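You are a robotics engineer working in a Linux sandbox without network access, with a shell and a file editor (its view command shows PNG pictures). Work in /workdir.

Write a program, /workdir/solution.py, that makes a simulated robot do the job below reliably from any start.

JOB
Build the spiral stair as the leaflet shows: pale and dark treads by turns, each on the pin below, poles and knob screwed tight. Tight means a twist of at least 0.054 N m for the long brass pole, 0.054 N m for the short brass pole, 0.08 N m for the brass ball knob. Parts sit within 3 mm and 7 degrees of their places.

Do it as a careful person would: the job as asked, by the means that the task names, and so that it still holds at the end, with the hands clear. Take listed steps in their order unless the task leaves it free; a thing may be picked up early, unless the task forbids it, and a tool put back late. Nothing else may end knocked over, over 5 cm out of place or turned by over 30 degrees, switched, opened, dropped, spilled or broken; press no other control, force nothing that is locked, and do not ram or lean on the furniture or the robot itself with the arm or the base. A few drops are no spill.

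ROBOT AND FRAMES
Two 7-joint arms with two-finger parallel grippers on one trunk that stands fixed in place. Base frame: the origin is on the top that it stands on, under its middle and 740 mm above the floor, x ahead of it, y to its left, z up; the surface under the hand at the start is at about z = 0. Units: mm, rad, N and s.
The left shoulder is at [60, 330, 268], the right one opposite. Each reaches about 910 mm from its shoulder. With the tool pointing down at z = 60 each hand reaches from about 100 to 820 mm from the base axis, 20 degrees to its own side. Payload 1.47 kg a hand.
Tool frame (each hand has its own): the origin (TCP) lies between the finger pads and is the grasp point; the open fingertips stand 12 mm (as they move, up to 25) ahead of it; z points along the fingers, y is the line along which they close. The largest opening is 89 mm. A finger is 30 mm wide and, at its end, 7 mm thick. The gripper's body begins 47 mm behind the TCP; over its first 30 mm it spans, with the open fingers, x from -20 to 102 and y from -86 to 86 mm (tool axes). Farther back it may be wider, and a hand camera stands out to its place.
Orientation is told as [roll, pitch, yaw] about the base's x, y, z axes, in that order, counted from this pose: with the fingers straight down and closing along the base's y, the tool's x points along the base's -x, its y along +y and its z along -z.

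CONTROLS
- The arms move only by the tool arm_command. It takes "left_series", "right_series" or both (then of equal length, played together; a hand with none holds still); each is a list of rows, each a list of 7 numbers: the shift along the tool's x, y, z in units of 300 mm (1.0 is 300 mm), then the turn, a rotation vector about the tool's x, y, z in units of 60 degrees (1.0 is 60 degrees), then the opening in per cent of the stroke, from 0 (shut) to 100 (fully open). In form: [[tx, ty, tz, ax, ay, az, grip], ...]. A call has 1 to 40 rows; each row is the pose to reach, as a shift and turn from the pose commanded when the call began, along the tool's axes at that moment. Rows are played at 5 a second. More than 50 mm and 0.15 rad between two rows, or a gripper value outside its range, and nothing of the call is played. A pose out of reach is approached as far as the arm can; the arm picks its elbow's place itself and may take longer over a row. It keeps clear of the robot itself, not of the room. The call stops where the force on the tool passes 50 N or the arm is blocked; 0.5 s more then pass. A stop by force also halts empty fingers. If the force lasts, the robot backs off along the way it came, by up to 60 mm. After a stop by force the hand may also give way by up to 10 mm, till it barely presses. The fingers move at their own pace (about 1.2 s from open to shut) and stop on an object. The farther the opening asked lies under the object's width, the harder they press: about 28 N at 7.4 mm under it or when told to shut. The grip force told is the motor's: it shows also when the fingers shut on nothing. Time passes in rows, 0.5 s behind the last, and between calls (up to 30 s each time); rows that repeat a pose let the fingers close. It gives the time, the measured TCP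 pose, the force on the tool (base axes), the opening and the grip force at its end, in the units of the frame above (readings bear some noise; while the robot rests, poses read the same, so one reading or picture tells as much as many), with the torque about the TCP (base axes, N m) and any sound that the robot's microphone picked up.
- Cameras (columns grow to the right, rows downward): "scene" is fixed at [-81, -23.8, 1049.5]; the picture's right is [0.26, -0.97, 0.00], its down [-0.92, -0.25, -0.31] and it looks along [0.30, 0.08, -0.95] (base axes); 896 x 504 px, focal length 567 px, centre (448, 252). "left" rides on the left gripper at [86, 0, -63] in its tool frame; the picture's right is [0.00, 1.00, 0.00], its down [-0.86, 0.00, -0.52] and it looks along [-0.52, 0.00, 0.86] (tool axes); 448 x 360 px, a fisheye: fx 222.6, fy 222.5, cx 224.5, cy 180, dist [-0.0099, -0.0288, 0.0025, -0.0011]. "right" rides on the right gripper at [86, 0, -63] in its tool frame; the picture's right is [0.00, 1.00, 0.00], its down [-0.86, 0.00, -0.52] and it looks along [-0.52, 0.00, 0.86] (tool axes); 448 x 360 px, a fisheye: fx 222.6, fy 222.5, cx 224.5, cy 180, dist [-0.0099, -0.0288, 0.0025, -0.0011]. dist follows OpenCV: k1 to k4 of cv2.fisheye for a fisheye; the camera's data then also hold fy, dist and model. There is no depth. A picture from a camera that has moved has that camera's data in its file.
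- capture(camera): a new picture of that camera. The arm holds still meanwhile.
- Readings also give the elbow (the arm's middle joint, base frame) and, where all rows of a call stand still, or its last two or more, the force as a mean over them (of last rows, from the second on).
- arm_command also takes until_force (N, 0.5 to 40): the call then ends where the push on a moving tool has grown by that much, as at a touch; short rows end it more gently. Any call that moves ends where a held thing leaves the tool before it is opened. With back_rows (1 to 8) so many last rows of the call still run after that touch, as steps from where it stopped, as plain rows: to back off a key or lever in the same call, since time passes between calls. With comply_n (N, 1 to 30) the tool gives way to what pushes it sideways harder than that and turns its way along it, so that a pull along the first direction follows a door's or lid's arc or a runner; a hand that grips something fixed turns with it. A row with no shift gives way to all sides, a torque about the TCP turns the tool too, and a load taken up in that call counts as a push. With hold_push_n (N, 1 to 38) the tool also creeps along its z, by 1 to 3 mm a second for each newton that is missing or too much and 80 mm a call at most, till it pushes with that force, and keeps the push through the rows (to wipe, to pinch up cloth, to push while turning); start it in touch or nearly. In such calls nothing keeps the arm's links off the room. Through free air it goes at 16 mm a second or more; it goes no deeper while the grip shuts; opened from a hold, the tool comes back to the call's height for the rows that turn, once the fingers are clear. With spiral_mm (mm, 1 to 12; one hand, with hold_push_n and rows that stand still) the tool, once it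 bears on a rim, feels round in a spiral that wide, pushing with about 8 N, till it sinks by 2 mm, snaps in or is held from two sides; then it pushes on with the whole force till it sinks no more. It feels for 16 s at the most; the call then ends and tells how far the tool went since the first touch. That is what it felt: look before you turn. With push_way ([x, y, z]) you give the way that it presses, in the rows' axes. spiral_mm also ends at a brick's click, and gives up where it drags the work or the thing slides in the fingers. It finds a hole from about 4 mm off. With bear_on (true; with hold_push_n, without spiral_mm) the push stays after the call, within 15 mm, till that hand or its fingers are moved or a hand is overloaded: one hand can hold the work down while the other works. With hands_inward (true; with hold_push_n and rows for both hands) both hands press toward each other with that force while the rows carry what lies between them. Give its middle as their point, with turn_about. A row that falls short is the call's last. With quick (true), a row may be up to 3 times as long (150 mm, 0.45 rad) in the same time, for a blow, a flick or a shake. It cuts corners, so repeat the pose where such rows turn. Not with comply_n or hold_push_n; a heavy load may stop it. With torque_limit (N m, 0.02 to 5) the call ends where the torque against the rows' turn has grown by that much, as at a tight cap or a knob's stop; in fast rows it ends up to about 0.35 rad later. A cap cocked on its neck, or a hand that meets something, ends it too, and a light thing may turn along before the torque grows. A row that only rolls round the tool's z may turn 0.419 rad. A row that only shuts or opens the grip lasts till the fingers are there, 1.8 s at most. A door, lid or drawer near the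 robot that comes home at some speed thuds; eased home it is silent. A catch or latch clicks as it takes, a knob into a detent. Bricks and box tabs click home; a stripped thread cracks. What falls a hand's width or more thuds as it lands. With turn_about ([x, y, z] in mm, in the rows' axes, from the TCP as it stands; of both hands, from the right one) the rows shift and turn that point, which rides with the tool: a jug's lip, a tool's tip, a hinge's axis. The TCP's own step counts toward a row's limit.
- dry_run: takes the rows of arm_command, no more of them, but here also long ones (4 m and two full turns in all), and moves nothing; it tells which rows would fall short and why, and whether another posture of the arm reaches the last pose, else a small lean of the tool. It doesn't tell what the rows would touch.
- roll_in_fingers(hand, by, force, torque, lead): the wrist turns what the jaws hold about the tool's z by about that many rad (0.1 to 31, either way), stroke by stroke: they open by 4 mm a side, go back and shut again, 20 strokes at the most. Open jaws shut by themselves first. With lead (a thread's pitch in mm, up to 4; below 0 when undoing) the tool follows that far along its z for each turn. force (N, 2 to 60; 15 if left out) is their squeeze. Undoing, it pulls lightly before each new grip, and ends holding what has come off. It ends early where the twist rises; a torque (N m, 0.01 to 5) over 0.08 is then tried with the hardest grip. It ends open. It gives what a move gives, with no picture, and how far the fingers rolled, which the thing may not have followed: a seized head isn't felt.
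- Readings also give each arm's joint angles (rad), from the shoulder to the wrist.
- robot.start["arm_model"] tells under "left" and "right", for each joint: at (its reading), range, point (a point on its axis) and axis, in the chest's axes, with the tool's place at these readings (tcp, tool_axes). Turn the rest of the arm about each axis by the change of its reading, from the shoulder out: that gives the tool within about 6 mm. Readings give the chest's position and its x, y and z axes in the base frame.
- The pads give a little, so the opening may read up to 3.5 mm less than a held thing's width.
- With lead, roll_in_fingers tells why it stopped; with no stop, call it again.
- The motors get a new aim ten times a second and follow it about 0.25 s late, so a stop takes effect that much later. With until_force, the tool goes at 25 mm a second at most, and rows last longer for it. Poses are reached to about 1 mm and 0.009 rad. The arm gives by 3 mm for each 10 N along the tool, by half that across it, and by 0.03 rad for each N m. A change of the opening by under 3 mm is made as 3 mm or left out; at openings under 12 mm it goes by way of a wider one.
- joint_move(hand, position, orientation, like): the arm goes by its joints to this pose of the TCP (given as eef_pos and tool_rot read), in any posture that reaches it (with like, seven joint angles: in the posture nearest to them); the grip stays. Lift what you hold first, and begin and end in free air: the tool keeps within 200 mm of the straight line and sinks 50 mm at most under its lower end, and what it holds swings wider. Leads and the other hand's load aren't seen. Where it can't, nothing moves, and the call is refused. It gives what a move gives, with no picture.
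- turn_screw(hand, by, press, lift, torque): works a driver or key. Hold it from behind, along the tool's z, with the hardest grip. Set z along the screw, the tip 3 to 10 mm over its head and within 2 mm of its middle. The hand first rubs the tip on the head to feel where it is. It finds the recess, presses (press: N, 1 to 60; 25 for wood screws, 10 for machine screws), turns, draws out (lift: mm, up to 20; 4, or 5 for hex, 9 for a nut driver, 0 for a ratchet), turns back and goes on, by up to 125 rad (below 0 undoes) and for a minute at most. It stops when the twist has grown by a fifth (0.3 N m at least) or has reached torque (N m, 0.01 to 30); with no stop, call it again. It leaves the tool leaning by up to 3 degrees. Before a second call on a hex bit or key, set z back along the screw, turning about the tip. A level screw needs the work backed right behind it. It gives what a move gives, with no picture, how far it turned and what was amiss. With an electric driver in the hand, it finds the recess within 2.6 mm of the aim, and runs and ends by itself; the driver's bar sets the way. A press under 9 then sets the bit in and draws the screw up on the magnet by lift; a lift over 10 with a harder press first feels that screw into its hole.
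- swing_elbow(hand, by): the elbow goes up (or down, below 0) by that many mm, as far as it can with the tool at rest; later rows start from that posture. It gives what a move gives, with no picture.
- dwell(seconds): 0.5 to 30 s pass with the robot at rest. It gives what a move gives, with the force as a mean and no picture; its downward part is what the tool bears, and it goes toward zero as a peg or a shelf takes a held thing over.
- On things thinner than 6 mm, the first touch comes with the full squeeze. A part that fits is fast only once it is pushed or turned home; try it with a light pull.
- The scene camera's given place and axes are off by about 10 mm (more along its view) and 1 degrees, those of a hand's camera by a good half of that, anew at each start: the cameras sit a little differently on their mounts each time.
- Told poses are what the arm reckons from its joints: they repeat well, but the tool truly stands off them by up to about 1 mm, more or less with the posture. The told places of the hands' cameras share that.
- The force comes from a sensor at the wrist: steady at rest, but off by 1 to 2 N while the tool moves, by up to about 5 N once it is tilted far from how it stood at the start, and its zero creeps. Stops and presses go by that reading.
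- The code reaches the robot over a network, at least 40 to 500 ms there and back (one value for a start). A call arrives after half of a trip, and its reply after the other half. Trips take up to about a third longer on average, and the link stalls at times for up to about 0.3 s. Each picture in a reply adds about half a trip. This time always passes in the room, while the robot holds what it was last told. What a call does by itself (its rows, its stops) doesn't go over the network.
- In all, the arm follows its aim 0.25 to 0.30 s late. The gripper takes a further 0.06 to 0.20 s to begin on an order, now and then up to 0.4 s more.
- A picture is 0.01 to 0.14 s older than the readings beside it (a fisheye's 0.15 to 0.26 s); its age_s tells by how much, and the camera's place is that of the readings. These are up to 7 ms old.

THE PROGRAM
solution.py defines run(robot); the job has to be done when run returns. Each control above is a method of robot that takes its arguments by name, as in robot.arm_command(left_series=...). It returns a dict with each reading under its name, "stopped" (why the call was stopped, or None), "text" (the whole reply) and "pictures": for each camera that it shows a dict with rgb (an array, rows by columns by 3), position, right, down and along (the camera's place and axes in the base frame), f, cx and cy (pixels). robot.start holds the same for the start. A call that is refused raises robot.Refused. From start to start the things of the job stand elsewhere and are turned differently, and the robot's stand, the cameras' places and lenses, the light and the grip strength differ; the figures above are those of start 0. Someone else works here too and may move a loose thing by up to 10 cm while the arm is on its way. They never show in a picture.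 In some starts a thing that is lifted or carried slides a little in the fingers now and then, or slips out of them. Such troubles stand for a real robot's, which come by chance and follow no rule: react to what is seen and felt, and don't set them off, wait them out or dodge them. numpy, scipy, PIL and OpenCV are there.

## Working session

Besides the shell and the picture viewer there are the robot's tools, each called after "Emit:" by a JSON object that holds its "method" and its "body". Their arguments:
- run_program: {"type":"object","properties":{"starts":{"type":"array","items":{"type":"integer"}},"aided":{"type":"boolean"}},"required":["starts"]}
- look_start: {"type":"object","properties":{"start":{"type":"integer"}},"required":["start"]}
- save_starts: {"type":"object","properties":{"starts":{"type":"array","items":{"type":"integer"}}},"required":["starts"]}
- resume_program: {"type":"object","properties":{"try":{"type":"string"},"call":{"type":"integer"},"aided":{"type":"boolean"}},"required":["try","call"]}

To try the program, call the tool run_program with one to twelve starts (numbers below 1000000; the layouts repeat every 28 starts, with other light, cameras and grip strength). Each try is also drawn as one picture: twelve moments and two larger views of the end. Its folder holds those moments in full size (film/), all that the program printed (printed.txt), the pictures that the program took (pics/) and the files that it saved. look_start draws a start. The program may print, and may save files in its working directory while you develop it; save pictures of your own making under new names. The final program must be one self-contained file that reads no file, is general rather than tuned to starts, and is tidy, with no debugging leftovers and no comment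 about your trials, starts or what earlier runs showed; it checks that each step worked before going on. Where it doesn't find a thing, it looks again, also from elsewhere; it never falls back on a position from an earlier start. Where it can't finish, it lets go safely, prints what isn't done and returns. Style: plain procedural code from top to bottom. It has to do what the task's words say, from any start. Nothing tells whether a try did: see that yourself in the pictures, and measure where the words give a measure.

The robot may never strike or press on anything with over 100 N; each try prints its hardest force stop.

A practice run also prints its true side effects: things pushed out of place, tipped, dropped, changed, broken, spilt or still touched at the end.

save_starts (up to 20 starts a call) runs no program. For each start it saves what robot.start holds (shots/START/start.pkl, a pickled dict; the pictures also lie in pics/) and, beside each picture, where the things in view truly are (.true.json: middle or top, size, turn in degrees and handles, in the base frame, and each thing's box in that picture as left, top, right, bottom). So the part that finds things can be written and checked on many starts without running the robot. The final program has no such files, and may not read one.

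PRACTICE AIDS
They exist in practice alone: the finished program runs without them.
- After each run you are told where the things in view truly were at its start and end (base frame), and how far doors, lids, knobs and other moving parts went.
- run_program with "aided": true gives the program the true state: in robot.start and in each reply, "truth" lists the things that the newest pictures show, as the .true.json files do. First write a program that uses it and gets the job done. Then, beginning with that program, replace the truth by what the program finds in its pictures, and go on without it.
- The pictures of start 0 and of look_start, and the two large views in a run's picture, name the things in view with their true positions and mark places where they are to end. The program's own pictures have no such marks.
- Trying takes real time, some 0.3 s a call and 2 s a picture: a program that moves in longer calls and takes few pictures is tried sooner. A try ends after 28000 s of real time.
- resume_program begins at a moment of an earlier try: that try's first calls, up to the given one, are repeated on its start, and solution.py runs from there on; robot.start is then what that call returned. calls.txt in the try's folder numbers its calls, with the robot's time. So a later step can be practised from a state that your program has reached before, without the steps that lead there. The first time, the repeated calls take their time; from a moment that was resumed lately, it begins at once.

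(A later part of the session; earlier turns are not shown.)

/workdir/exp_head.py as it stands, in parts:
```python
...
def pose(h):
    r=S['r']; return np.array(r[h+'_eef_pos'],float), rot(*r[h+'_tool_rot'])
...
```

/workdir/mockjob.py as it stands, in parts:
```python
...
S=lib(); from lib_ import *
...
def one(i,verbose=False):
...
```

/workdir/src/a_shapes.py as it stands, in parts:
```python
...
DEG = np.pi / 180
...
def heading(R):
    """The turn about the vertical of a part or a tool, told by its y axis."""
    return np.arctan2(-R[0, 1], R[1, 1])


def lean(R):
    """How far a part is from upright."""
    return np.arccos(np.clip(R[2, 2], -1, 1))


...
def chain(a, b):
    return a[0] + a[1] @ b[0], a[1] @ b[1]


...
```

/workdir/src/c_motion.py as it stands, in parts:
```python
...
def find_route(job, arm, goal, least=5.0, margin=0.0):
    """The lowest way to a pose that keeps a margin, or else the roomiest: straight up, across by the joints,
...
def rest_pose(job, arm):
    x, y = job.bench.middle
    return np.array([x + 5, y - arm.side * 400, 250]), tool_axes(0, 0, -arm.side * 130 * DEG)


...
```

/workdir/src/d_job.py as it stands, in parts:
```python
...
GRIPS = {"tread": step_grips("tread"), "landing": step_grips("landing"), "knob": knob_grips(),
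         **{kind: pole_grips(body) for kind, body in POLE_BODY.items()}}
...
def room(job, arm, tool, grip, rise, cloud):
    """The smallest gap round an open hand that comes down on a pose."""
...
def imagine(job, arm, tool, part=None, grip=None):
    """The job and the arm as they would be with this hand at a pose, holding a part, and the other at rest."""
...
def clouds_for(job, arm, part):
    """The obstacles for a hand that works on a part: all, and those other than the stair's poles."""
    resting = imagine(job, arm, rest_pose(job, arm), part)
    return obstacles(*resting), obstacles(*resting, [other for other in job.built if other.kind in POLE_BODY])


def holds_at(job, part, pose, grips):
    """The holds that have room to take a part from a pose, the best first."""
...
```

```bash
cd /workdir; sed -n 1,345p src/d_job.py
```

```text
# ---------------------------------------------------------------- taking stock

# Where the cameras look from: ahead of the plinth, out to the arm's own side, height, pitch, turn in degrees.
PLINTH_TOUR = [(-70, 0, 230, 0.1, 20), (80, 20, 250, 0.2, 180)]
CLOSE_TOUR = [(-70, 0, 240, 0.1, 60), (30, 70, 240, 0.3, 100), (30, -70, 240, 0.3, 100)]
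WIDE_TOUR = {"left": [(0, -40, 300, 0.4, 100), (-20, 220, 310, 0.2, 60), (60, 330, 310, 0.3, 120)],
             "right": [(20, -30, 320, 0.3, 80), (20, 160, 310, 0.3, 100), (0, 310, 310, 0.3, 90)]}


def look(job, arm):
    return make_view(job.robot.capture(camera=arm.name)["pictures"][arm.name], arm)


def tour(job, arm, stops):
    """Pictures from these stops, or from higher up where something is in the way."""
    views = []
    if arm.grip < 100:
        set_grip(job, arm, 100)
    for ahead, out, height, pitch, degrees in stops:
        for more in (0, 40, 80, 120, 160):
            pose = camera_over(job.bench.middle + [ahead, -arm.side * out], height + more, pitch, -arm.side * degrees * DEG)
            if find_route(job, arm, pose, 12):
                travel(job, arm, pose)
                views.append(look(job, arm))
                break
    return views


def stair(job):
    return [(part.kind, part.place) for part in job.built]


def set_stair(job, pose):
    for part in job.built:
        part.pose = chain((np.array([*pose[0][:2], MAT_TOP]), spin(heading(pose[1]))), part.place)


def seats(job, step):
    """The poses in which a part can go on the stair; a round one can go on at any turn."""
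    p, R = chain(job.built[0].pose, step.place)
    return [(p, R)] if step.kind in WEDGE else [(p, spin(a)) for a in np.arange(0, 360, 30) * DEG]


def tip_height(job):
    """How high the topmost stud's tip stands."""
    return MAT_TOP + BOSS_TOP + STUD + sum(POLE_BODY.get(part.kind, 0) for part in job.built)


def on_pole(job, pose):
    return norm(pose[0][:2] - job.built[0].pose[0][:2]) < 5


def find_bench(job):
    """Find the plinth, learn how the hand cameras sit, and return the pictures taken meanwhile."""
    right, left = job.arms["right"], job.arms["left"]
    views = tour(job, right, [(0, 90, 330, 0.3, 90)]) + tour(job, left, [(0, 140, 330, 0.3, 90)])
    pose, mark = find_stair(views, (150, 480, -300, 130), alone("plinth"))
    for stop in ((-40, 170, 330, 0.3, 60), (0, 30, 330, 0.3, 110)):
        if mark < 0.5:
            park(job, left)
            pose, mark = find_stair(tour(job, right, [stop]), (120, 520, -340, 170), alone("plinth"))
    if mark < 0.5:
        raise Trouble("the plinth is not to be seen")
    job.bench, job.built = bench_round(*pose[0][:2]), [Record(kind="plinth", place=(np.zeros(3), np.eye(3)))]
    set_stair(job, pose)
    for arm in (left, right):
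        park(job, partner(job, arm))
        views += tour(job, arm, WIDE_TOUR[arm.name][::-1] + PLINTH_TOUR)
        set_stair(job, calibrate([view for view in views if view.arm is arm], job.built[0].pose))
    return views


def follow_stair(job, views):
    """Find the stair again, where it was or anywhere near. Returns whether it was found."""
    x, y, _ = job.built[0].pose[0]
    near = best_views(views, job.built[0].pose[0])
    poses = [fit(near, stair(job), (job.built[0].pose[0], spin(a) @ job.built[0].pose[1]), LEVEL) for a in (0, 4 * DEG, -4 * DEG)]
    pose, mark = max(((pose, quality(near, stair(job), pose)) for pose in poses), key=lambda entry: entry[1])
    if mark < 0.4:
        pose, mark = max((pose, mark), find_stair(views, (x - 160, x + 160, y - 200, y + 200), stair(job)), key=lambda entry: entry[1])
    if mark > 0.3:
        set_stair(job, pose)
    return mark > 0.3


def left_on_pole(job, views, kind):
    """A step that hangs on the pole at whatever height and turn, or None."""
    seat = chain(job.built[0].pose, job.steps[0].place)[0]
    near = best_views(views, seat + 30 * UP, 4)
    guesses = [(seat + z * UP, spin(a) @ DROOP) for z in np.arange(0, tip_height(job) - seat[2], 3) for a in np.arange(0, 360, 4) * DEG]
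    part = near and best_fit(near, kind, likeliest(near, kind, guesses, 5), (1, 1, 5, 0.05, 0.05, 0.3), outlines(job.built))
    return part if part and part.quality > GOOD and on_pole(job, part.pose) and part.pose[0][2] > seat[2] - 5 else None


def missing(job):
    """The kinds of the parts that are still needed and have not been found."""
    kinds = [step.kind for step in job.steps]
    for part in job.loose:
        kinds.remove(part.kind)
    return kinds


def tell_colours(job, views, before):
    """Treads that have not moved keep their colour; of the others the lightest are the pale ones."""
    treads, unknown = [part for part in job.loose if part.kind == "tread"], []
    for part in treads:
        same = [old for old in before if old.kind == "tread" and old.seen and at_pose(old.pose, part.pose, 8, 0.2)]
        part.pale, part.seen = bool(same) and same[0].pale, True
        unknown += [] if same else [(brightness(views, part), part)]
    lacking = sum(step.pale for step in job.steps) - sum(part.pale for part in treads)
    for rank, (light, part) in enumerate(sorted(unknown, key=lambda entry: -entry[0])):
        part.seen = "tread" not in missing(job)
        part.pale = rank < lacking if part.seen else light > 1.15


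def take_stock(job, views, spots=()):
    """Find the stair and the parts that are still to go on it; fallen ones are looked for round the spots.
    Returns whether all were found."""
    if not follow_stair(job, views):
        return False
    x, y = job.bench.middle
    area, before, doubtful = (x - 230, x + 260, y - 470, y + 470), job.loose, []
    job.loose = []
    for part in find_steps(views, area, job.built, len(job.steps) + 10) if len(job.steps) > 1 else ():
        (job.loose if part.quality > GOOD and part.kind in missing(job) else doubtful).append(part)
    for kind in set(missing(job)) & {"long pole"}, set(missing(job)) & {"short pole"}:
        poles = [part for part in things(job) if part.kind in POLE_BODY]
        job.loose += filter(None, [kind and find_pole(views, area, kind.pop(), job.built + poles, outlines(job.built))])
    feet = [part.pose[0] for part in job.loose if part.kind in POLE_BODY]
    if len(feet) == 2 and abs(norm(feet[0] - feet[1]) - 56) < 4:
        job.fixtures = [Record(kind="holder", pose=((feet[0] + feet[1]) / 2, spin(np.arctan2(*(feet[0] - feet[1])[1::-1]))))]
    knob = find_knob(views, area, things(job), outlines(job.built))
    job.loose += [knob] if knob and knob.quality > GOOD else []
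    if job.steps[0].kind in WEDGE and job.steps[0].kind in missing(job):
        job.loose += filter(None, [left_on_pole(job, views, job.steps[0].kind)])
    hints = [middle_of(part)[:2] for part in doubtful[:2] + [knob] if part and part.quality > 0.42 and part.kind in missing(job)]
    for spot in [*spots[:1], *hints, *spots[1:]]:
        for kind in missing(job)[:3]:
            job.loose = apart(job.loose + list(filter(None, [find_fallen(views, kind, spot, outlines(things(job)))])))
    tell_colours(job, views, before)
    return not missing(job)


def survey(job, part=None):
    """Look closely where a part was last and over the whole mat, and again from elsewhere while any is missing."""
    views, spots = [], []
    if part:
        spots = [middle_of(part)[:2]]
        ahead, left = spots[0] - job.bench.middle
        arm = job.arms[HANDS[int(left > 0)]]
        park(job, partner(job, arm))
        views += tour(job, arm, np.array(CLOSE_TOUR) + [ahead, abs(left), 50 * (part.kind in POLE_BODY), 0, 0])
    for ahead, out, degrees in ((0, 0, 0), (-50, 45, -30), (45, -45, 30)):
        for arm in sorted(job.arms.values(), key=lambda arm: arm.parked):
            park(job, partner(job, arm))
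            views += tour(job, arm, np.array(WIDE_TOUR[arm.name]) + [ahead, out, 0, 0, degrees])
        everywhere = [job.bench.middle + [x, y] for y in (0, 190, -190, 380, -380) for x in (110, -90)]
        if take_stock(job, views, spots + everywhere * (ahead != 0)):
            return


# ---------------------------------------------------------------- ways to hold a part

OPENING = 45   # per cent, round a part
HOVER = 75.0


def grip_of(spot, between, R, width, mark=0.0, mounts=False, back=0.0):
    """A way to hold a part, with a spot of it at a point between the fingers: the tool's pose in the part's axes, the
    width it takes, a mark against it, whether the part can go on the stair like that, and how far the hand has to
    come and go along its fingers."""
    return Record(pose=(spot - R @ between, R), width=width, mark=mark, mounts=mounts, back=back)


def slant(pitch, yaw):
    return tool_axes(0, pitch * DEG, yaw * DEG)


def clear_of_rest(kind, grip, way):
    """Whether an open hand that comes from this way misses what stands up on a step, other than what it grips."""
    rest = SPHERES[kind][SPHERES[kind][:, 2] > 7]
    rest = rest[norm(rest[:, :2] - outward(grip.pose, 22 * UP)[:2]) > 8]
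    return all(box_gap(hand_boxes(OPENING * 0.89), np.c_[inward(shifted(grip.pose, far * way), rest[:, :3]), rest[:, 3]]) > 1
               for far in range(0, 60, 10))


def step_grips(kind):
    """A step is mounted by its hub, with the hand leaning back so that the pole passes between palm and camera.
    To be shifted it may be taken from any side, a tread also by its baluster."""
    behind, baluster = WEDGE[kind] / DEG - 180, np.array([*polar(63.2, 10.5), 28])
    mounting = [grip_of(9.5 * UP, [4, 0, 25], slant(26, behind + aside), 24, abs(aside) / 6, True) for aside in range(-45, 46, 15)]
    shifting = [grip_of(height * UP, [x, 0, 25], slant(pitch, behind + aside), 24, pitch / 10)
                for height, x, pitch in ((8.5, 0, 0), (10.5, -4, 22), (11.5, -4, 40)) for aside in range(0, 360, 20)]
    if kind == "tread":
        shifting += [grip_of(baluster, [4, 0, 25], slant(pitch, yaw), 2.5, 12) for pitch in (26, 40) for yaw in range(0, 360, 20)]
    return mounting + [grip for grip in shifting if clear_of_rest(kind, grip, UP)]


def step_pinches(kind):
    """A step that has fallen over is pinched by the faces of its plate or of its hub."""
    middle, half = WEDGE[kind] / DEG, WEDGE[kind] / DEG - 1.2   # its sides run this far to the left and right
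    edges = [(np.add(polar(along, middle + side * half), polar(2, middle + side * (half + 90))), middle + side * (half + 90), 6)
             for side in (1, -1) for along in (34, 58)]
    edges += [((0, 0), middle + aside, RISE) for aside in (135, 180, 225)]
    pinches = []
    for xy, outside, width in edges:
        for aside in (0, 25, -25, 50, -50):
            z = np.array([*polar(-1, outside + aside), 0])
            pinches += [grip_of(np.array([*xy, width / 2]), [0, 0, 25 if width < RISE else 20], np.array([np.cross(y, z), y, z]).T,
                                width, abs(aside) / 10, back=25) for y in (UP, -UP)]
    return [grip for grip in pinches if clear_of_rest(kind, grip, -grip.pose[1][:, 2])]


def lying_grips(spot, between, rest, width, mark):
    """Grips across a round part that lies like this."""
    grips = [grip_of(rest @ spot, between, slant(pitch, yaw), width, mark + 10 * abs(np.sin(yaw * DEG)))
             for pitch in (0, 30) for yaw in range(0, 360, 30 if width > 20 else 180)]
    for grip in grips:
        grip.pose = chain((np.zeros(3), rest.T), grip.pose)
    return grips


def knob_grips():
    """Along its axis to screw it on, slanting to stand it up, and from any side to shift it as it stands or lies."""
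    ball_middle, turns = BALL_MIDDLE * UP, range(0, 360, 30)
    return ([grip_of(ball_middle, [0, 0, 15], slant(0, yaw), 24, 0, True) for yaw in turns]
            + [grip_of(ball_middle, [0, 0, 18], slant(pitch, 180), 24, abs(pitch - 53) / 3) for pitch in (48, 53, 58)]
            + [grip_of(ball_middle, [0, 0, 18], slant(30, yaw), 24, 10) for yaw in turns]
            + lying_grips(16 * UP, [0, 0, 19], KNOB_LYING, 24, 10))


def pole_grips(body):
    """Along its axis to screw it on, slanting to stand it up, and across to shift it as it lies."""
    middle = (body / 2 + 8) * UP
    return ([grip_of((body - 9) * UP, [0, 0, 0], slant(0, yaw), 12, 0, True) for yaw in range(0, 360, 30)]
            + [grip_of(middle, [-4, 0, 24], slant(-pitch, 0), 12, abs(pitch - 45) / 3) for pitch in (35, 45, 55)]
            + [grip_of(middle, [4, 0, 23], slant(59, 180), 12, 5)]
            + lying_grips(middle, [0, 0, 22], turn([0, 90 * DEG, 0]), 12, 10))


GRIPS = {"tread": step_grips("tread"), "landing": step_grips("landing"), "knob": knob_grips(),
         **{kind: pole_grips(body) for kind, body in POLE_BODY.items()}}
PINCHES = {kind: step_pinches(kind) for kind in WEDGE}


# ---------------------------------------------------------------- planning a step

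def drawn_back(tool, grip):
    return shifted(tool, -grip.back * tool[1][:, 2])


def hover(job, pose):
    """How far a part has to be lifted from a pose to be clear."""
    return max(HOVER, (tip_height(job) + 15 - pose[0][2]) * on_pole(job, pose))


def room(job, arm, tool, grip, rise, cloud):
    """The smallest gap round an open hand that comes down on a pose."""
    near = drawn_back(tool, grip)
    over = shifted(near, rise * UP)
    q = posture(arm, over) if tool[1][2, 2] < -0.5 else None
    if not within_limits(arm, q, 0.15):
        return -np.inf
    return line_gap(job, arm, q, sweep(over, near, 30) + [tool] * bool(grip.back), OPENING * 0.89, cloud)[0]


def imagine(job, arm, tool, part=None, grip=None):
    """The job and the arm as they would be with this hand at a pose, holding a part, and the other at rest."""
    arms = {name: Record(**vars(real)) for name, real in job.arms.items()}
    for ghost in arms.values():
        ghost.aim = tool if ghost.name == arm.name else rest_pose(job, ghost)
        ghost.q, ghost.width, ghost.grip = posture(ghost, ghost.aim), OPENING * 0.89, OPENING
    arms[arm.name].held, arms[arm.name].in_hand = part, grip and invert(grip.pose)
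    return Record(**{**vars(job), "arms": arms}), arms[arm.name]


def clouds_for(job, arm, part):
    """The obstacles for a hand that works on a part: all, and those other than the stair's poles."""
    resting = imagine(job, arm, rest_pose(job, arm), part)
    return obstacles(*resting), obstacles(*resting, [other for other in job.built if other.kind in POLE_BODY])


def holds_at(job, part, pose, grips):
    """The holds that have room to take a part from a pose, the best first."""
    found, rise = [], hover(job, pose)
    for arm in job.arms.values():
        clouds = clouds_for(job, arm, part)
        for grip in grips:
            tool = chain(pose, grip.pose)
            gap = room(job, arm, tool, grip, rise, clouds[int(on_pole(job, pose))])
            if gap > 4 and (grip.mounts or not on_pole(job, pose)):
                mark = grip.mark + 20 * sum(arm is other and at_pose(tool, tried, 10, 0.4) for other, tried in job.failed)
                found.append(Record(arm=arm, grip=grip, over=shifted(drawn_back(tool, grip), rise * UP), clouds=clouds,
                                    merit=min(gap, 12) - mark - norm(tool[0] - arm.points[0]) / 60))
    return sorted(found, key=lambda hold: -hold.merit)


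def beside_stair(job, kind, seat, tool):
    """The tool's pose that holds a part clear over the stair and so far aside that the camera sees the stud."""
    tops = np.vstack([spheres_at(part.kind, part.pose) for part in job.built])
    clear = max(tip_height(job) + 10, (tops[:, 2] + tops[:, 3]).max() + 6 if kind in WEDGE else 0)
    toward_camera = tool[1][:, 0] * [1, 1, 0] / norm(tool[1][:2, 0])
    return shifted(tool, toward_camera * (42 if kind in WEDGE else -22) + (clear - seat[0][2]) * UP)


def first_that_fits(job, part, holds, goals, on_stair=False):
    """The first hold with room and a clear way to bring a part to one of these poses, as a move."""
    for hold in holds:
        arm, grip = hold.arm, hold.grip
        for goal in goals:
            tool = chain(goal, grip.pose)
            over = beside_stair(job, part.kind, goal, tool) if on_stair else shifted(tool, HOVER * UP)
            if (arm.side * (tool[0][1] - job.bench.middle[1]) < 200
                    and room(job, arm, tool, grip, over[0][2] - tool[0][2] + 15, hold.clouds[on_stair]) > 5
                    and find_route(*imagine(job, arm, hold.over, part, grip), over)):
                if not find_route(*imagine(job, arm, rest_pose(job, arm)), hold.over):
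                    break
                if find_route(*imagine(job, arm, over), rest_pose(job, arm)):
                    return Record(arm=arm, grip=grip, goal=goal, on_stair=on_stair)
    return None


def places_for(job, part, turns):
    """Poses, turned like these about the vertical, in which a part touches the mat where that is freest."""
    cloud = np.vstack([spheres_at(other.kind, other.pose) for other in things(job) if other is not part])
    spots = np.array([[*(job.bench.middle + [x, y]), MAT_TOP] for x in range(-40, 111, 15) for y in range(-330, 331, 15)])
    merits = np.minimum((cdist(spots[:, :2], cloud[:, :2]) - cloud[:, 3]).min(1), 110) - norm(spots - part.pose[0]) / 25
    middle, poses = SPHERES[part.kind][:, :3].mean(0), []
    for _ in range(5):
        spot = spots[merits.argmax()]
        merits[norm(spots - spot) < 70] = -np.inf
        for R in [spin(a) @ R for R in turns for a in np.arange(0, 360, 45) * DEG]:
            poses.append((spot - [*(R @ middle)[:2], lowest(part.kind, R)], R))
    return [pose for pose in poses if sphere_gap(spheres_at(part.kind, pose), cloud) > 8]


def has_fallen(part):
    return part.kind in WEDGE and lean(part.pose[1]) > 40 * DEG


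def resting_places(job, part):
    """Where a part can be put down: upright or, a round one, lying. A fallen step is let go on an edge,
    so tilted that it settles upright."""
    if has_fallen(part):
        way = turn_between(part.pose[1], upright(part.pose[1][:, 2]) @ part.pose[1])
```

```bash
cd /workdir; sed -n 346,700p src/d_job.py
```

```text
        return [pose for tilt in (40, 55) for pose in places_for(job, part, [turn(way * (1 - tilt * DEG / norm(way))) @ part.pose[1]])]
    lying = [] if part.kind in WEDGE else [KNOB_LYING if part.kind == "knob" else turn([0, 90 * DEG, 0])]
    return places_for(job, part, [np.eye(3)]) + (places_for(job, part, lying) if lying else [])


def moves_by_way_of(job, step, part, pose, places, stops):
    """Moves that bring a part from a pose on to the stair, putting it down at so many of these places between."""
    if not stops:
        grips = [grip for grip in GRIPS[part.kind] if grip.mounts and (part.kind in WEDGE or lean(pose[1]) < 0.3)]
        last = first_that_fits(job, part, holds_at(job, part, pose, grips), seats(job, step), True)
        return last and [last]
    holds = holds_at(job, part, pose, GRIPS[part.kind])[:20]
    for place in places:
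        first = first_that_fits(job, part, holds, [place])
        rest = first and moves_by_way_of(job, step, part, place, places, stops - 1)
        if rest:
            return [first] + rest
    return None


def choose(job, step):
    """The part to take for a step, and the fewest moves that get it on to the stair or, if it has fallen, upright.
    One that has fallen or lies on something else comes first."""
    parts = [part for part in job.loose if part.kind == step.kind and (step.kind != "tread" or part.pale == step.pale)]
    parts.sort(key=lambda part: norm(part.pose[0] - job.built[0].pose[0]))
    astray = [part for part in parts if has_fallen(part) or middle_of(part)[2] > SPHERES[part.kind][:, 2].mean() + MAT_TOP + 5]
    for group in (astray, [part for part in parts if all(part is not other for other in astray)]):
        for stops in range(3):
            for part in group:
                if not has_fallen(part):
                    moves = moves_by_way_of(job, step, part, part.pose, resting_places(job, part) if stops else [], stops)
                else:
                    holds = [] if stops else holds_at(job, part, part.pose, PINCHES[part.kind])
                    moves = list(filter(None, [first_that_fits(job, part, holds, resting_places(job, part))]))
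                if moves:
                    return part, moves
    raise Trouble("no hand has room to take it" if parts else "it is not to be seen")


# ---------------------------------------------------------------- taking and putting down

def check_hold(arm):
    if arm.held is None or abs(arm.width - arm.holding.width) > max(0.22 * arm.holding.width, 1.6):
        if arm.held:
            release(arm)
        raise Trouble("it is not in the fingers")


def height_over(arm, tool):
    return arm.pose[0][2] - tool[0][2]


def rise(job, arm, by):
    move(job, arm, shifted(arm.aim, by * UP), 20)


def see_again(job, part, view):
    """Measure a part from close by, just before it is taken."""
    blockers = outlines(other for other in things(job) if other is not part)
    if part.kind == "knob":
        ball_middle = outward(part.pose, BALL_MIDDLE * UP)
        seen = best_fit([view], "knob", [part.pose], (8, 8, 0.1, 0.002, 0.002, 0.3), blockers)
        other = knob_at([view], ball_middle, blockers)
        seen = other if other.quality > seen.quality + 0.05 else seen
        if seen.pose[1][:, 2] @ part.pose[1][:, 2] < 0.9:
            raise Trouble("it lies another way than it seemed")
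    else:
        guesses = [shifted(part.pose, [dx, dy, 0]) for dx, dy in ((0, 0), (3, 0), (-3, 0), (0, 3), (0, -3))]
        freedom = (8, 8, 1, 0.03, 0.03, 0.1) if part.kind in WEDGE else (8, 8, 0.3, 0.002, 0.002, 0.1 if lean(part.pose[1]) > 0.3 else 1e-4)
        seen = best_fit([view], part.kind, guesses, freedom, blockers)
    if seen.quality < (0.35 if part.kind in POLE_BODY or has_fallen(part) else 0.45):
        raise Trouble("it is no longer where it was")
    part.pose = seen.pose


def pick_up(job, arm, part, grip):
    park(job, partner(job, arm))
    arm.grip, lift = OPENING, hover(job, part.pose)
    travel(job, arm, shifted(drawn_back(chain(part.pose, grip.pose), grip), lift * UP))
    see_again(job, part, look(job, arm))
    tool = chain(part.pose, grip.pose)
    near = drawn_back(tool, grip)
    move(job, arm, shifted(near, (lift - 5) * UP))
    if (feel(job, arm, shifted(near, 8 * UP), 6) or grip.back and feel(job, arm, near, 5, 2.0) or feel(job, arm, tool, 5, 1.5)):
        if norm(arm.pose[0] - tool[0]) > 4:
            raise Trouble("something is in the fingers' way")
        rise(job, arm, 1.5)
    set_grip(job, arm, 0)
    arm.held, arm.in_hand, arm.holding = part, chain(invert(arm.pose), part.pose), grip
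    check_hold(arm)
    if on_pole(job, part.pose) and feel(job, arm, shifted(arm.aim, (lift - 10) * UP), 15):
        raise Trouble("it does not come off the pole")
    rise(job, arm, 10 if on_pole(job, part.pose) else lift)
    check_hold(arm)


def see_load(arm, view):
    """Measure how the held part sits in the fingers, where it may have slid. Returns whether it was made out."""
    check_hold(arm)
    kind, pinch = arm.held.kind, np.array([0, 0, 18])
    freedom = (3, 3, 3, 0.1, 0.1, 0.1) if kind in WEDGE else (1, 1, 1, 0.01, 0.01, 0.01)
    changes = [(slide * UP, np.eye(3)) for slide in (0, 3, 6, 9, -4)]
    changes += [(pinch - R @ pinch, R) for R in (turn([0, pitch, 0]) for pitch in (0.04, -0.04, 0.1, -0.1, 0.2, -0.2, 0.35, -0.35))]
    guesses = [chain(view.tool, chain(change, arm.in_hand)) for change in changes]
    seen, other = best_fit([view], kind, guesses[:1], freedom), best_fit([view], kind, guesses[1:], freedom)
    seen = other if other.quality > seen.quality + 0.04 else seen
    if seen.quality > 0.35:
        arm.in_hand = chain(invert(view.tool), seen.pose)
    return seen.quality > 0.35


def let_go(job, arm, by):
    release(arm)
    set_grip(job, arm, OPENING)
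    if arm.holding.back:
        move(job, arm, drawn_back(arm.aim, arm.holding), 3)
    rise(job, arm, by)


def put_down(job, arm, pose):
    travel(job, arm, shifted(chain(pose, invert(arm.in_hand)), HOVER * UP))
    see_load(arm, look(job, arm))
    tool = chain(pose, invert(arm.in_hand))
    move(job, arm, shifted(tool, (HOVER - 5) * UP))
    if not feel(job, arm, shifted(tool, 6 * UP), 6):
        feel(job, arm, shifted(tool, -6 * UP), 4, 1.0)
    if height_over(arm, tool) > 8:
        raise Trouble("something lies where it was to be put down")
    let_go(job, arm, HOVER)


def put_aside(job, arm):
    """Put the held part down wherever there is room for it."""
    part = arm.held
    grip = Record(**{**vars(arm.holding), "pose": invert(arm.in_hand)})
    hold = Record(arm=arm, grip=grip, over=shifted(arm.aim, 20 * UP), clouds=clouds_for(job, arm, part))
    way = first_that_fits(job, part, [hold], resting_places(job, part))
    put_down(job, arm, way.goal if way else part.pose)


# ---------------------------------------------------------------- building

PROBES = [(0, 0)] + [polar(size, a) for size, count in ((1.1, 6), (2.2, 12)) for a in np.arange(count) * 360 / count]
SIDEWAYS_STIFFNESS = 2.5   # N per mm
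TIGHT = {"long pole": 0.085, "short pole": 0.085, "knob": 0.12}   # N m, half as much again as is asked


def line_up(job, arm, step, seat):
    """Hold the part beside the stair's top, and measure both in one picture. Returns the tool's pose with the
    part seated."""
    travel(job, arm, beside_stair(job, step.kind, seat, chain(seat, invert(arm.in_hand))))
    view = look(job, arm)
    if not see_load(arm, view):
        raise Trouble("it cannot be made out in the fingers")
    load = chain(view.tool, arm.in_hand)
    blockers = [(step.kind, load)]
    pose = fit([view], stair(job), job.built[0].pose, LEVEL, blockers=blockers)
    if quality([view], stair(job), pose, blockers) < 0.3:
        raise Trouble("the stair is no longer where it was")
    set_stair(job, pose)
    top = [part for part in job.built if part.kind not in WEDGE][-1]
    blockers += outlines(part for part in job.built if part is not top)
    axis = fit([view], alone(top.kind.replace("plinth", "boss")), top.pose, (2, 2, 0.01, 1e-4, 1e-4, 1e-4), (3, 2, 1.5), blockers)
    R = seats(job, step)[0][1] if step.kind in WEDGE else upright(load[1][:, 2]) @ load[1]
    return chain((np.array([*axis[0][:2], seat[0][2]]), R), invert(arm.in_hand))


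def enter(job, arm, tool, rim):
    """Lower the part past a rim that lies this high over its seat, trying round about if it catches there.
    Returns the tool's pose with the part seated."""
    depth, level = 2.1 if arm.held.kind == "knob" else 4.2, rim   # the knob's thread begins sooner
    if feel(job, arm, shifted(tool, (rim + 3) * UP), 6, 2.5):
        raise Trouble("it does not go over the stud")
    for probe in PROBES:
        aim = shifted(tool, [*probe, 0])
        move(job, arm, shifted(aim, (level + 3) * UP), 10)
        unloaded = arm.force
        feel(job, arm, shifted(aim, (rim - 6.5) * UP), 6, 1.0)
        check_hold(arm)
        if height_over(arm, aim) < level - depth:
            return shifted(aim, (arm.force - unloaded) * [1, 1, 0] / SIDEWAYS_STIFFNESS)
        level = np.clip(height_over(arm, aim), level, rim + 1.5)
        rise(job, arm, 3)
    raise Trouble("it does not go on")


def thread_on(job, arm, tool):
    """Slide a step down the pole and on to the pin below."""
    tool = enter(job, arm, tool, tip_height(job) - STUD - chain(tool, arm.in_hand)[0][2])
    hub = chain(tool, arm.in_hand)[0]
    if feel(job, arm, shifted(tool, 8 * UP), 9) and height_over(arm, tool) > 10:
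        raise Trouble("it sticks on the pole")
    for aside in (0, 2, -2, 4, -4):
        aim = chain((hub, spin(aside * DEG)), shifted(tool, -hub))
        move(job, arm, shifted(aim, 8 * UP), 5)
        feel(job, arm, shifted(aim, -3 * UP), 6, 1.0)
        check_hold(arm)
        if height_over(arm, tool) < 1.6:
            return
    raise Trouble("it does not go down on its pin")


def roll(job, arm, **how):
    reply = take_readings(job, job.robot.roll_in_fingers(hand=arm.name, force=20, **how))
    arm.aim, arm.grip = arm.pose, arm.width / 0.89
    return abs(reply["fingers rolled"]), reply["stopped"] or ""


def screw_on(job, arm, tool):
    """Set a pole or the knob on the stud below, run it down and tighten it."""
    enter(job, arm, tool, STUD)
    total, stopped = 0.0, ""
    while not stopped and total < 70:
        rolled, stopped = roll(job, arm, by=31, torque=TIGHT[arm.held.kind], lead=1.0)
        total += max(rolled, 1)
    if "torque asked" not in stopped or total < 10:
        roll(job, arm, by=-min(total + 6, 31), lead=-1.0)
        set_grip(job, arm, 0)
        raise Trouble("the thread does not take")


def lift_clear(job, arm):
    """Raise a hand, over the pole's tip if it is at the stair."""
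    at_stair = job.built and norm(arm.aim[0][:2] - job.built[0].pose[0][:2]) < 60
    feel(job, arm, shifted(arm.aim, max(tip_height(job) + 60 - arm.aim[0][2] if at_stair else 0, 25) * UP), 15, 5)


def mount(job, arm, step, seat):
    for last in (False, True):
        try:
            tool = line_up(job, arm, step, seat)
            clear = height_over(arm, tool)
            move(job, arm, shifted(tool, clear * UP))
            (thread_on if step.kind in WEDGE else screw_on)(job, arm, tool)
            break
        except Trouble as trouble:
            if last or arm.held is None:
                raise
            print(f"{step.name}: {trouble}; lining it up again")
            lift_clear(job, arm)
    part = arm.held
    let_go(job, arm, clear + (15 if step.kind in WEDGE else 45))
    place = chain(step.place, (np.zeros(3), DROOP if step.kind in WEDGE else np.eye(3)))
    done = Record(kind=step.kind, place=place, pose=chain(job.built[0].pose, place))
    if step.kind in WEDGE:
        check_seated(job, done, look(job, arm))
    job.loose = [other for other in job.loose if other is not part]
    job.built.append(done)


def check_seated(job, part, view):
    seen = best_fit([view], part.kind, [part.pose], (2, 2, 2, 0.05, 0.05, 0.1), outlines(job.built))
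    if seen.quality < 0.3 or not at_pose(seen.pose, part.pose, 6, 6 * DEG):
        raise Trouble("it does not sit as it should")


def back_off(job):
    """After a mishap: lift the hands clear and put down what they still hold."""
    for arm in job.arms.values():
        if not arm.parked:
            if arm.held is None and arm.grip < OPENING:
                set_grip(job, arm, OPENING)
            lift_clear(job, arm)
        if arm.held:
            check_hold(arm)
            put_aside(job, arm)


def try_step(job, step):
    """One try at a step. Returns whether the part is on; if not, job.last is the part that was handled."""
    job.last = None
    job.last, moves = choose(job, step)
    for way in moves:
        try:
            pick_up(job, way.arm, job.last, way.grip)
        except Trouble:
            job.failed.append((way.arm, chain(job.last.pose, way.grip.pose)))
            raise
        if way.on_stair:
            mount(job, way.arm, step, way.goal)
        else:
            put_down(job, way.arm, way.goal)
    return moves[-1].on_stair


def do_step(job, step):
    for tries in range(10):
        try:
            if tries:
                back_off(job)
                survey(job, job.last)
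            if try_step(job, step):
                return
        except (Trouble, job.robot.Refused) as trouble:
            print(f"{step.name}: {trouble}")
    raise Trouble(f"too many tries at the {step.name} went wrong")


def clear_hands(job):
    for arm in sorted(job.arms.values(), key=lambda arm: arm.parked):
        try:
            if arm.held:
                feel(job, arm, shifted(arm.aim, -arm.aim[0][2] * UP), 5)
                let_go(job, arm, HOVER)
            park(job, arm)
        except (Trouble, job.robot.Refused) as trouble:
            print(f"the {arm.name} hand is not clear: {trouble}")


def leaflet():
    """The steps in their order, each with its place in the plinth's axes."""
    def entry(name, kind, height, angle=0.0, pale=False):
        return Record(name=name, kind=kind, pale=pale, place=((BOSS_TOP + height) * UP, spin(angle)))

    treads = [entry(f"tread {k + 1}", "tread", k * RISE, FIRST_PIN + k * 30 * DEG, k % 2 == 0) for k in range(11)]
    return ([entry("long pole", "long pole", 0)] + treads[:7] + [entry("short pole", "short pole", POLE_BODY["long pole"])] + treads[7:]
            + [entry("landing", "landing", 11 * RISE, FIRST_PIN + 330 * DEG), entry("knob", "knob", sum(POLE_BODY.values()))])


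def new_job(robot):
    job = Record(robot=robot, arms={name: make_arm(robot.start, name) for name in HANDS}, bench=bench_round(320, 0),
                 built=[], loose=[], fixtures=[], failed=[], last=None, steps=leaflet())
    take_readings(job, robot.start)
    for arm in job.arms.values():
        arm.aim = arm.pose
    return job


def run(robot):
    job = new_job(robot)
    try:
        if not take_stock(job, find_bench(job)):
            survey(job)
        while job.steps:
            do_step(job, job.steps[0])
            print(job.steps.pop(0).name, "is on")
    except (Trouble, robot.Refused) as trouble:
        print(f"Stopping: {trouble}. Not done: {', '.join(step.name for step in job.steps)}.")
    clear_hands(job)
```

```bash
cd /workdir; cat t_debug.py; cat dev.py; cat mockjob.py; cat mockall.sh; cat drops.py; cat mock.py
```

```text
# ======== development wrapper
import pickle as _pk, time as _tm, traceback as _tb, functools as _ft, copy as _cp
_LOG=[]; _J=[None]; _T={}
def _r(a,n=1): return np.round(np.array(a,float),n).tolist()
def _ps(p): return f"{_r(p[0])} y{heading(p[1])/DEG:.1f} l{lean(p[1])/DEG:.1f}"
def _state(job):
    f=lambda L:[dict(p.__dict__) for p in L]
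    return dict(built=f(job.built),loose=f(job.loose),fixtures=f(job.fixtures),nsteps=len(job.steps),bench=job.bench.middle,
      arms={h:{k:(v if k!='held' else (v and v.kind)) for k,v in a.__dict__.items()} for h,a in job.arms.items()})
class _Rob:
    def __init__(s,r): s.r=r; s.n=0; s.start=r.start; s.Refused=r.Refused; s.last=r.start
    def __getattr__(s,k):
        def f(**kw):
            s.n+=1; rep=getattr(s.r,k)(**kw); s.last=rep
            if k=='capture':
                pic=dict(rep['pictures'][kw['camera']]); pic['rgb']=np.array(pic['rgb'])
                _LOG.append(dict(n=s.n,hand=kw['camera'],pic=pic,truth=rep.get('truth'),state=_cp.deepcopy(_state(_J[0])),where=[x.name for x in _tb.extract_stack()[-6:-1]]))
            if (k=='roll_in_fingers' and rep.get('stopped')) or 'spiral_mm' in kw or (rep.get('stopped') and not ('until_force' in kw and 'as much as was asked' in rep['stopped'])) or 'out of reach' in rep.get('text',''):
                print('   ',s.n,k,[l[:230] for l in rep['text'].split('\n') if not l.startswith(('left_','right_','chest','left j','right j'))],rep.get('left_eef_pos'),rep.get('right_eef_pos'))
            snd=[l for l in rep.get('text','').split('\n') if 'sound' in l.lower() or 'heard' in l.lower()]
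            if snd: print('    SOUND',s.n,k,snd)
            return rep
        return f
def _wrap(name,after):
    f=globals()[name]
    @_ft.wraps(f)
    def g(*a,**k):
        before=_cp.deepcopy(a[0].in_hand) if name=='see_load' else _tm.process_time()
        r=f(*a,**k); s=after(r,before,*a,**k)
        if s: print(f'  [{_J[0].robot.n}] {name}',s)
        return r
    globals()[name]=g
_take=take_readings
def take_readings(job,reply):
    _J[0]=job; return _take(job,reply)
_Q=[]
_bf=best_fit
def best_fit(*a,**k):
    r=_bf(*a,**k); _Q.append(r.quality); _T['fit']=r; return r
_wrap('take_stock',lambda r,t,job,v,sp=(): f"{r} {len(v)}v {_tm.process_time()-t:.0f}s stair {_ps(job.built[0].pose)} "+' '.join(f"{p.kind[:3]}{p.quality:.2f}"+(('P' if p.pale else 'D') if p.kind=='tread' else '')+(f"/l{lean(p.pose[1])/DEG:.0f}" if lean(p.pose[1])>.4 else '') for p in job.loose))
_wrap('choose',lambda r,t,job,st: f"{st.name}: {_ps(r[0].pose)} {_tm.process_time()-t:.1f}s "+' > '.join(f"{m.arm.name} y{heading(m.grip.pose[1])/DEG:.0f} l{180-lean(m.grip.pose[1])/DEG:.0f} w{m.grip.width}"+('' if m.on_stair else ' to '+_ps(m.goal)) for m in r[1]))
_wrap('pick_up',lambda r,t,job,arm,part,grip: f"{_ps(part.pose)} q{_Q[-1]:.2f} w{arm.width}")
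_wrap('see_load',lambda r,b,arm,view: f"q{_Q[-2]:.2f}/{_Q[-1]:.2f} d{_r(arm.in_hand[0]-b[0])} r{_r(turn_between(b[1],arm.in_hand[1])/DEG)} w{arm.width}")
_wrap('line_up',lambda r,t,job,arm,st,seat: f"stair {_ps(job.built[0].pose)} axis {_r(chain(r,arm.in_hand)[0])} tool {_ps(r)}")
_wrap('feel',lambda r,t,job,arm,pose,force,step=4: (f"{r} off {_r(arm.pose[0]-pose[0])} F{_r(arm.force)} w{arm.width}" if r or step<=1 else None))
_wrap('check_seated',lambda r,t,job,part,view: f"q{_Q[-1]:.2f} d{_r(_T['fit'].pose[0]-part.pose[0])} r{_r(turn_between(part.pose[1],_T['fit'].pose[1])@part.pose[1]/DEG)}")
_wrap('find_fallen',lambda r,t,v,kind,spot,known: f"{kind} at {_r(spot,0)}: "+(f"{_ps(r.pose)} q{r.quality:.2f}" if r else 'none'))
_wrap('left_on_pole',lambda r,t,job,v,kind: f"{bool(r)} {_ps(_T['fit'].pose)} q{_Q[-1]:.2f}")
_ds=do_step
def do_step(job,step):
    _LOG.append(dict(n=job.robot.n,state=_cp.deepcopy(_state(job)),where=['step',step.name])); return _ds(job,step)
def _restore(rob,run_name,n):
    L=_pk.load(open(f'/workdir/runs/{run_name}/log.pkl','rb')); st=[e for e in L if e['n']<=n][-1]['state']; R=Record
    job=R(robot=rob,built=[R(**p) for p in st['built']],loose=[R(**p) for p in st['loose']],fixtures=[R(**p) for p in st['fixtures']],bench=bench_round(*st['bench']),arms={h:R(**a) for h,a in st['arms'].items()},steps=leaflet()[-st['nsteps']:],failed=[],last=None)
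    for a in job.arms.values():
        if a.held: a.held=min((p for p in job.loose if p.kind==a.held),key=lambda p:0)
    _J[0]=job; rob.n=n
    if 'left_eef_pos' in rob.start: take_readings(job,rob.start)
    return job
_run=run
def run(robot):
    t=_tm.time(); rob=_Rob(robot)
    try: _run(rob)
    except Exception: print(_tb.format_exc()[-900:])
    print('calls',rob.n,'real',round(_tm.time()-t),'robot',rob.last.get('time'))
    _pk.dump(_LOG,open('log.pkl','wb'))
    print('\n'*3000); print('END calls',rob.n,'real',round(_tm.time()-t),'left',len(_J[0].steps))
import sys,glob,pickle,time,types,numpy as np,cv2
sys.path.insert(0,'/workdir')
from mont import montage
def lib(parts=('a_shapes','b_vision','b2_fallen','c_motion','d_job')):
    src=''.join(open(f'/workdir/src/{p}.py').read() for p in parts); import os; d=f'/tmp/lib{os.getpid()}'; os.makedirs(d,exist_ok=True); open(d+'/lib_.py','w').write(src)
    sys.path.insert(0,d); import lib_; return lib_
def load_survey(S,f):
    D,T=pickle.load(open(f,'rb')); arms={h:S.Record(name=h,mount=np.zeros(6)) for h in S.HANDS}; V=[]
    for d in D:
        a=arms[d['hand']]; a.pose=d['tool']; a.width=d['width']; V.append(S.make_view(d['pic'],a))
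    return V,T,arms
def draw(S,view,items,scale=3,pad=14,size=None,gam=0.8,centre=None):
    """items: list of (group,pose[,blockers])"""
    U=[S.seen_edges(view,*it)[1] for it in items]; uv=np.vstack(U)
    if not len(uv): return np.zeros((10,10,3),np.uint8)
    lo=np.maximum(uv.min(0)-pad,0).astype(int); hi=np.minimum(uv.max(0)+pad,[448,360]).astype(int)
    im=(255*(view.rgb[lo[1]:hi[1],lo[0]:hi[0]]/255.)**gam).astype(np.uint8)
    if size: scale=size/max(im.shape[:2])
    im=cv2.resize(im,None,fx=scale,fy=scale,interpolation=cv2.INTER_CUBIC)
    for u,c in zip(U,[(255,0,255),(0,255,255),(0,255,0)]*20):
        for q in (u-lo+.5)*scale-.5: cv2.circle(im,tuple(np.round(q*4).astype(int)),3,c,-1,cv2.LINE_AA,2)
    return im[::-1,::-1]
def load_log(S,f):
    L=[e for e in pickle.load(open(f,'rb')) if 'pic' in e]
    for e in L:
        st=e['state']; R=S.Record
        job=R(built=[R(**p) for p in st['built']],loose=[R(**p) for p in st['loose']],fixtures=[R(**p) for p in st['fixtures']],bench=S.bench_round(*st['bench']),arms={h:R(**a) for h,a in st['arms'].items()})
        e['job']=job; e['arm']=job.arms[e['hand']]; e['view']=S.make_view(e['pic'],e['arm'])
    return L
def full(S,view,items=(),scale=2,gam=0.8):
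    im=(255*(view.rgb/255.)**gam).astype(np.uint8); im=cv2.resize(im,None,fx=scale,fy=scale,interpolation=cv2.INTER_CUBIC)
    for it,c in zip(items,[(255,0,255),(0,255,255),(0,255,0)]*20):
        for q in (S.seen_edges(view,*it)[1]+.5)*scale-.5: cv2.circle(im,tuple(np.round(q*4).astype(int)),2,c,-1,cv2.LINE_AA,2)
    return im[::-1,::-1]
import sys,os; os.environ['OMP_NUM_THREADS']='1'; sys.path.insert(0,'/workdir')
from dev import *
import mock
S=lib(); from lib_ import *
class M(mock.Mock):
    def reply(s):
        r=super().reply()
        for h in s.q:
            if s.w[h]==0: r[h+'_gripper_width']=s.span
        return r
    def roll_in_fingers(s,hand,**k):
        s.w[hand]=20; r=s.reply(); r['stopped']='torque asked'; r['fingers rolled']=18; return r
def truth_parts(m):
    out=[]
    for t in m.T:
        n=t['name']; c=np.array(t['centre'],float)
        if 'tread' in n or 'landing' in n:
            R=spin(t['yaw']*DEG); k='tread' if 'tread' in n else 'landing'
            p=c-R@([28,15.4,32.] if k=='tread' else [28,27.5,35]); p[2]=np.clip(p[2],0,10)
            out.append(Record(kind=k,pose=(p,R),pale='pale' in n,seen=True))
        elif 'pole' in n: out.append(Record(kind=n.replace(' brass',''),pose=(np.array([*c[:2],10]),np.eye(3))))
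        elif 'knob' in n:
            R=spin(np.random.default_rng(int(abs(c[0]))+int(os.environ.get('KS',0))).uniform(0,7))@KNOB_LYING if t['tilt']>40 else np.eye(3); out.append(Record(kind='knob',pose=(c-15.5*R[:,2],R)))
    return out
KY=0
def one(i,verbose=False):
    m=M(S,i); pl=[t for t in m.T if 'plinth' in t['name']][0]['centre']; pose=(np.array([*pl[:2],10.]),np.eye(3)); log=[]
    def look(job,arm): m.job=job; return Record(arm=arm,tool=arm.pose)
    S.look=look; S.find_stair=lambda *a:(pose,1); S.calibrate=lambda v,p:p; S.fit=lambda v,g,p,*a,**k:p; S.quality=lambda *a:1
    def ts(job,v,sp=()):
        if not job.loose:
            job.loose=truth_parts(m); f=[p.pose[0] for p in job.loose if 'pole' in p.kind]
            job.fixtures=[Record(kind='holder',pose=((f[0]+f[1])/2,np.eye(3)))]
            if len(job.loose)!=15: log.append(f'only{len(job.loose)}')
        return True
    S.take_stock=ts
    def ch(job,step):
        t=time.time(); r=choose(job,step); t=time.time()-t
        d=lambda g:wrap(heading(g.pose[1])-WEDGE[step.kind]+np.pi)/DEG if step.kind in WEDGE else 180-lean(g.pose[1])/DEG
        log.append('>'.join(w.arm.name[0]+('B' if w.grip.width<5 else '')+f'{d(w.grip):.0f}'.replace('-0','0') for w in r[1])+(f'({t:.0f}s)' if t>3 else '')); return r
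    def pu(job,arm,part,grip): m.span=grip.width; return pick_up(job,arm,part,grip)
    S.pick_up=pu
    S.choose=ch; S.print=lambda *a:(None if a[-1]=='is on' or str(a[0]).endswith(': x') else log.append('!'+str(a[0])[:60]))
    S.survey=lambda *a:(_ for _ in ()).throw(Trouble('x'))
    t=time.time()
    try: S.run(m)
    except Trouble as e: log.append('FAIL '+str(e))
    print(i,f'{time.time()-t:.0f}s',m.calls,' '.join(log),flush=True); return m
if __name__=='__main__':
    for i in map(int,sys.argv[1:]): one(i)
cd /workdir; (timeout 560 python mockjob.py $(seq 0 2 27) > /tmp/m0.txt 2>&1 & timeout 560 python mockjob.py $(seq 1 2 27) > /tmp/m1.txt 2>&1; wait); sort -n /tmp/m0.txt /tmp/m1.txt | cut -c1-230
import sys,pickle,numpy as np
sys.path.insert(0,'/workdir')
from dev import *
def drops(S,runs=('026_start2','026_start4','026_start9')):
    out=[]
    for r in runs:
        f=f'/workdir/runs/{r}/log.pkl'; A=pickle.load(open(f,'rb')); L=load_log(S,f)
        for i,d in enumerate(A):
            if 'drop' not in d: continue
            ns=[]
            for e in A[i+1:i+5]:
                if 'pic' in e and 'tour' in e['where']: ns.append(e['n'])
                else: break
            E=[e for e in L if e['n'] in ns]; prev=[e for e in L if e['n']<d['n']]
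            tt=lambda e:e['truth']['things'] if isinstance(e['truth'],dict) else e['truth']
            old=[t for e in prev for t in tt(e)]; key={'long pole':'long','short pole':'short'}.get(d['drop'],d['drop'])
            new=[t for e in E for t in tt(e) if key in t['name'] and all(np.abs(np.subtract(t['centre'],o['centre'])).max()>4 or t['name']!=o['name'] for o in old)]
            if E: out.append(S.Record(run=r,kind=d['drop'],at=d['at'],views=[e['view'] for e in E],job=E[0]['job'],true=new[-1] if new else None))
    return out
if __name__=='__main__':
    S=lib(); ims=[]; lab=[]
    for i,d in enumerate(drops(S)):
        t=d.true; print(i,d.run[-2:],d.kind,'from',np.round(d.at[0]),round(S.lean(d.at[1])/S.DEG),len(d.views),t and (t['centre'],t['tilt']))
        if not t: continue
        v=S.best_views(d.views,np.array(t['centre']),1)[0]; u=S.project(v,np.array(t['centre'],float)).astype(int)
        im=np.pad(v.rgb.astype(np.uint8),((70,70),(70,70),(0,0)))[u[1]+10:u[1]+130,u[0]+10:u[0]+130]; ims.append(im); lab.append(f"{i} t{t['tilt']}")
    montage(ims,9,1.25,labels=lab,rot=True)
"""kinematic stand-in for the robot"""
import pickle, numpy as np, truthall
from scipy.spatial.transform import Rotation
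class Mock:
    class Refused(Exception): pass
    def __init__(s,S,i):
        s.S=S; s.start=pickle.load(open(f'/workdir/shots/{i}/start.pkl','rb')); s.T=truthall.things(i)
        if not any('plinth' in t['name'] for t in s.T):
            c=[t for t in s.T if 'long' in t['name']][0]['centre']; s.T.append(dict(name='slate plinth',centre=[c[0]-113,c[1]-345,29]))
        s.arm={h:S.make_arm(s.start,h) for h in S.HANDS}; s.q={h:np.array(s.start[h+'_joint angles']) for h in S.HANDS}
        s.pose={h:(np.array(s.start[h+'_eef_pos']),S.tool_axes(*s.start[h+'_tool_rot'])) for h in S.HANDS}; s.w={h:89. for h in S.HANDS}; s.calls=0; s.rows=0
    def reply(s):
        r=dict(stopped=None,text='',time=0); s.calls+=1
        for h in s.q:
            r[h+'_eef_pos']=s.pose[h][0].tolist(); r[h+'_tool_rot']=Rotation.from_matrix(s.pose[h][1]@np.diag([-1.,1,-1])).as_euler('xyz').tolist()
            r[h+'_joint angles']=s.q[h].tolist(); r[h+'_gripper_width']=s.w[h]; r[h+'_ft_force']=[0,0,0]; r[h+'_moment']=[0,0,0]
        return r
    def arm_command(s,**kw):
        for h in s.q:
            rows=kw.get(h+'_series')
            if not rows: continue
            assert len(rows)<=40
            p0,R0=s.pose[h]; s.rows+=len(rows)
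            for r in rows:
                pose=p0+R0@np.array(r[:3])*300,R0@s.S.turn(np.array(r[3:6])*np.pi/3)
                assert s.S.at_pose(pose,s.pose[h],50,0.15)
                q=s.S.solve(s.arm[h],pose,s.q[h]); assert s.S.within_limits(s.arm[h],q,0),(h,q)
                s.q[h]=q; s.pose[h]=pose; s.w[h]=r[6]*.89
        return s.reply()
    def joint_move(s,hand,position,orientation,like):
        s.pose[hand]=np.array(position),s.S.tool_axes(*orientation); s.q[hand]=np.array(like); return s.reply()
    def swing_elbow(s,hand,by):
        s.q[hand]=s.S.posture(s.arm[hand],s.pose[hand]); return s.reply()
    def capture(s,camera): return dict(pictures={camera:dict(rgb=None)},truth=s.T)
def explain(S,job,arm,q,pose,width,cloud,load=None):
    boxes,links=S.hand_boxes(width),S.link_spheres(arm,q); c=S.outward(pose,S.hand_corners(boxes)); probes=np.vstack([np.c_[c,np.zeros(len(c))],links[6:]])
    f=lambda a:S.box_gap(boxes,np.c_[S.inward(pose,a[:,:3]),a[:,3]])
    x,y,z=(probes[:,:3]-[*job.bench.middle,0]).T; bl=np.max([(215-x)*.875+z*.485,y-225,-241-y],0)
    d=dict(hand_cloud=f(cloud),hand_self=f(links[:7]+[0,0,0,10]),arm_cloud=S.sphere_gap(links[6:],cloud),wrist_self=S.sphere_gap(links[13:],links[:6]),leaflet=(np.maximum(bl,probes[:,2]-270)-probes[:,3]).min())
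    for i,b in enumerate(job.bench.boxes): d['box%d'%i]=S.box_gap(b[None],probes)
    return {k:round(float(v)) for k,v in d.items() if v<25}
```

```bash
cd /workdir; cat > /tmp/l5.py <<'E'
import sys; sys.path.insert(0,'/workdir')
from mockjob import *
import mockjob
keep={}
oc=S.choose
def ch(job,step):
    try: return oc(job,step)
    except Trouble:
        keep['job']=job; keep['step']=step; raise SystemExit
mockjob.choose=ch
try: one(5)
except SystemExit: pass
job,step=keep['job'],keep['step']
print(step.name,job.bench.middle)
for p in job.loose: print(p.kind,getattr(p,'pale',None),np.round(p.pose[0]),round(heading(p.pose[1])/DEG))
part=[p for p in job.loose if p.kind=='tread' and p.pale==step.pale][0]
H=holds_at(job,part,part.pose,GRIPS['tread'])
print(len(H))
for h in H: print(h.arm.name,h.grip.width,round(heading(h.grip.pose[1])/DEG),round(180-lean(h.grip.pose[1])/DEG),round(h.merit,1),bool(find_route(*imagine(job,h.arm,rest_pose(job,h.arm)),h.over)))
best=[]
for arm in job.arms.values():
    cl=clouds_for(job,arm,part)
    for g in GRIPS['tread']:
        best.append((room(job,arm,chain(part.pose,g.pose),g,75,cl[0]),arm.name,g.width,round(heading(g.pose[1])/DEG),round(180-lean(g.pose[1])/DEG)))
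print(sorted(best)[::-1][:12])
import pickle; 
E
python /tmp/l5.py
```

```text
tread 10 [ 325. -180.]
tread True [ 225. -430.   10.] -15
tread False [ 145. -298.    6.] -59
landing False [ 441. -463.   10.] -47
knob None [304. 173.  19.] 40
3
right 2.5 -20 40 -4.3 True
right 2.5 0 40 -4.3 True
right 2.5 0 26 -9.4 False
[(np.float64(20.075097805238826), 'right', 2.5, 0, 40), (np.float64(12.815660494351988), 'right', 2.5, -20, 40), (np.float64(6.838975073522235), 'right', 2.5, 0, 26), (np.float64(3.440326409794139), 'right', 2.5, 100, 26), (np.float64(-4.867564966912354), 'right', 2.5, 20, 26), (np.float64(-6.763119321795912), 'right', 2.5, 140, 40), (np.float64(-11.304858023519621), 'left', 2.5, 120, 40), (np.float64(-11.308938368752706), 'right', 2.5, 120, 40), (np.float64(-21.532926349602945), 'left', 2.5, 120, 26), (np.float64(-22.472250149603294), 'left', 2.5, 100, 40), (np.float64(-22.473082845862145), 'right', 2.5, 100, 40), (np.float64(-26.559673590205847), 'left', 2.5, 100, 26)]
```

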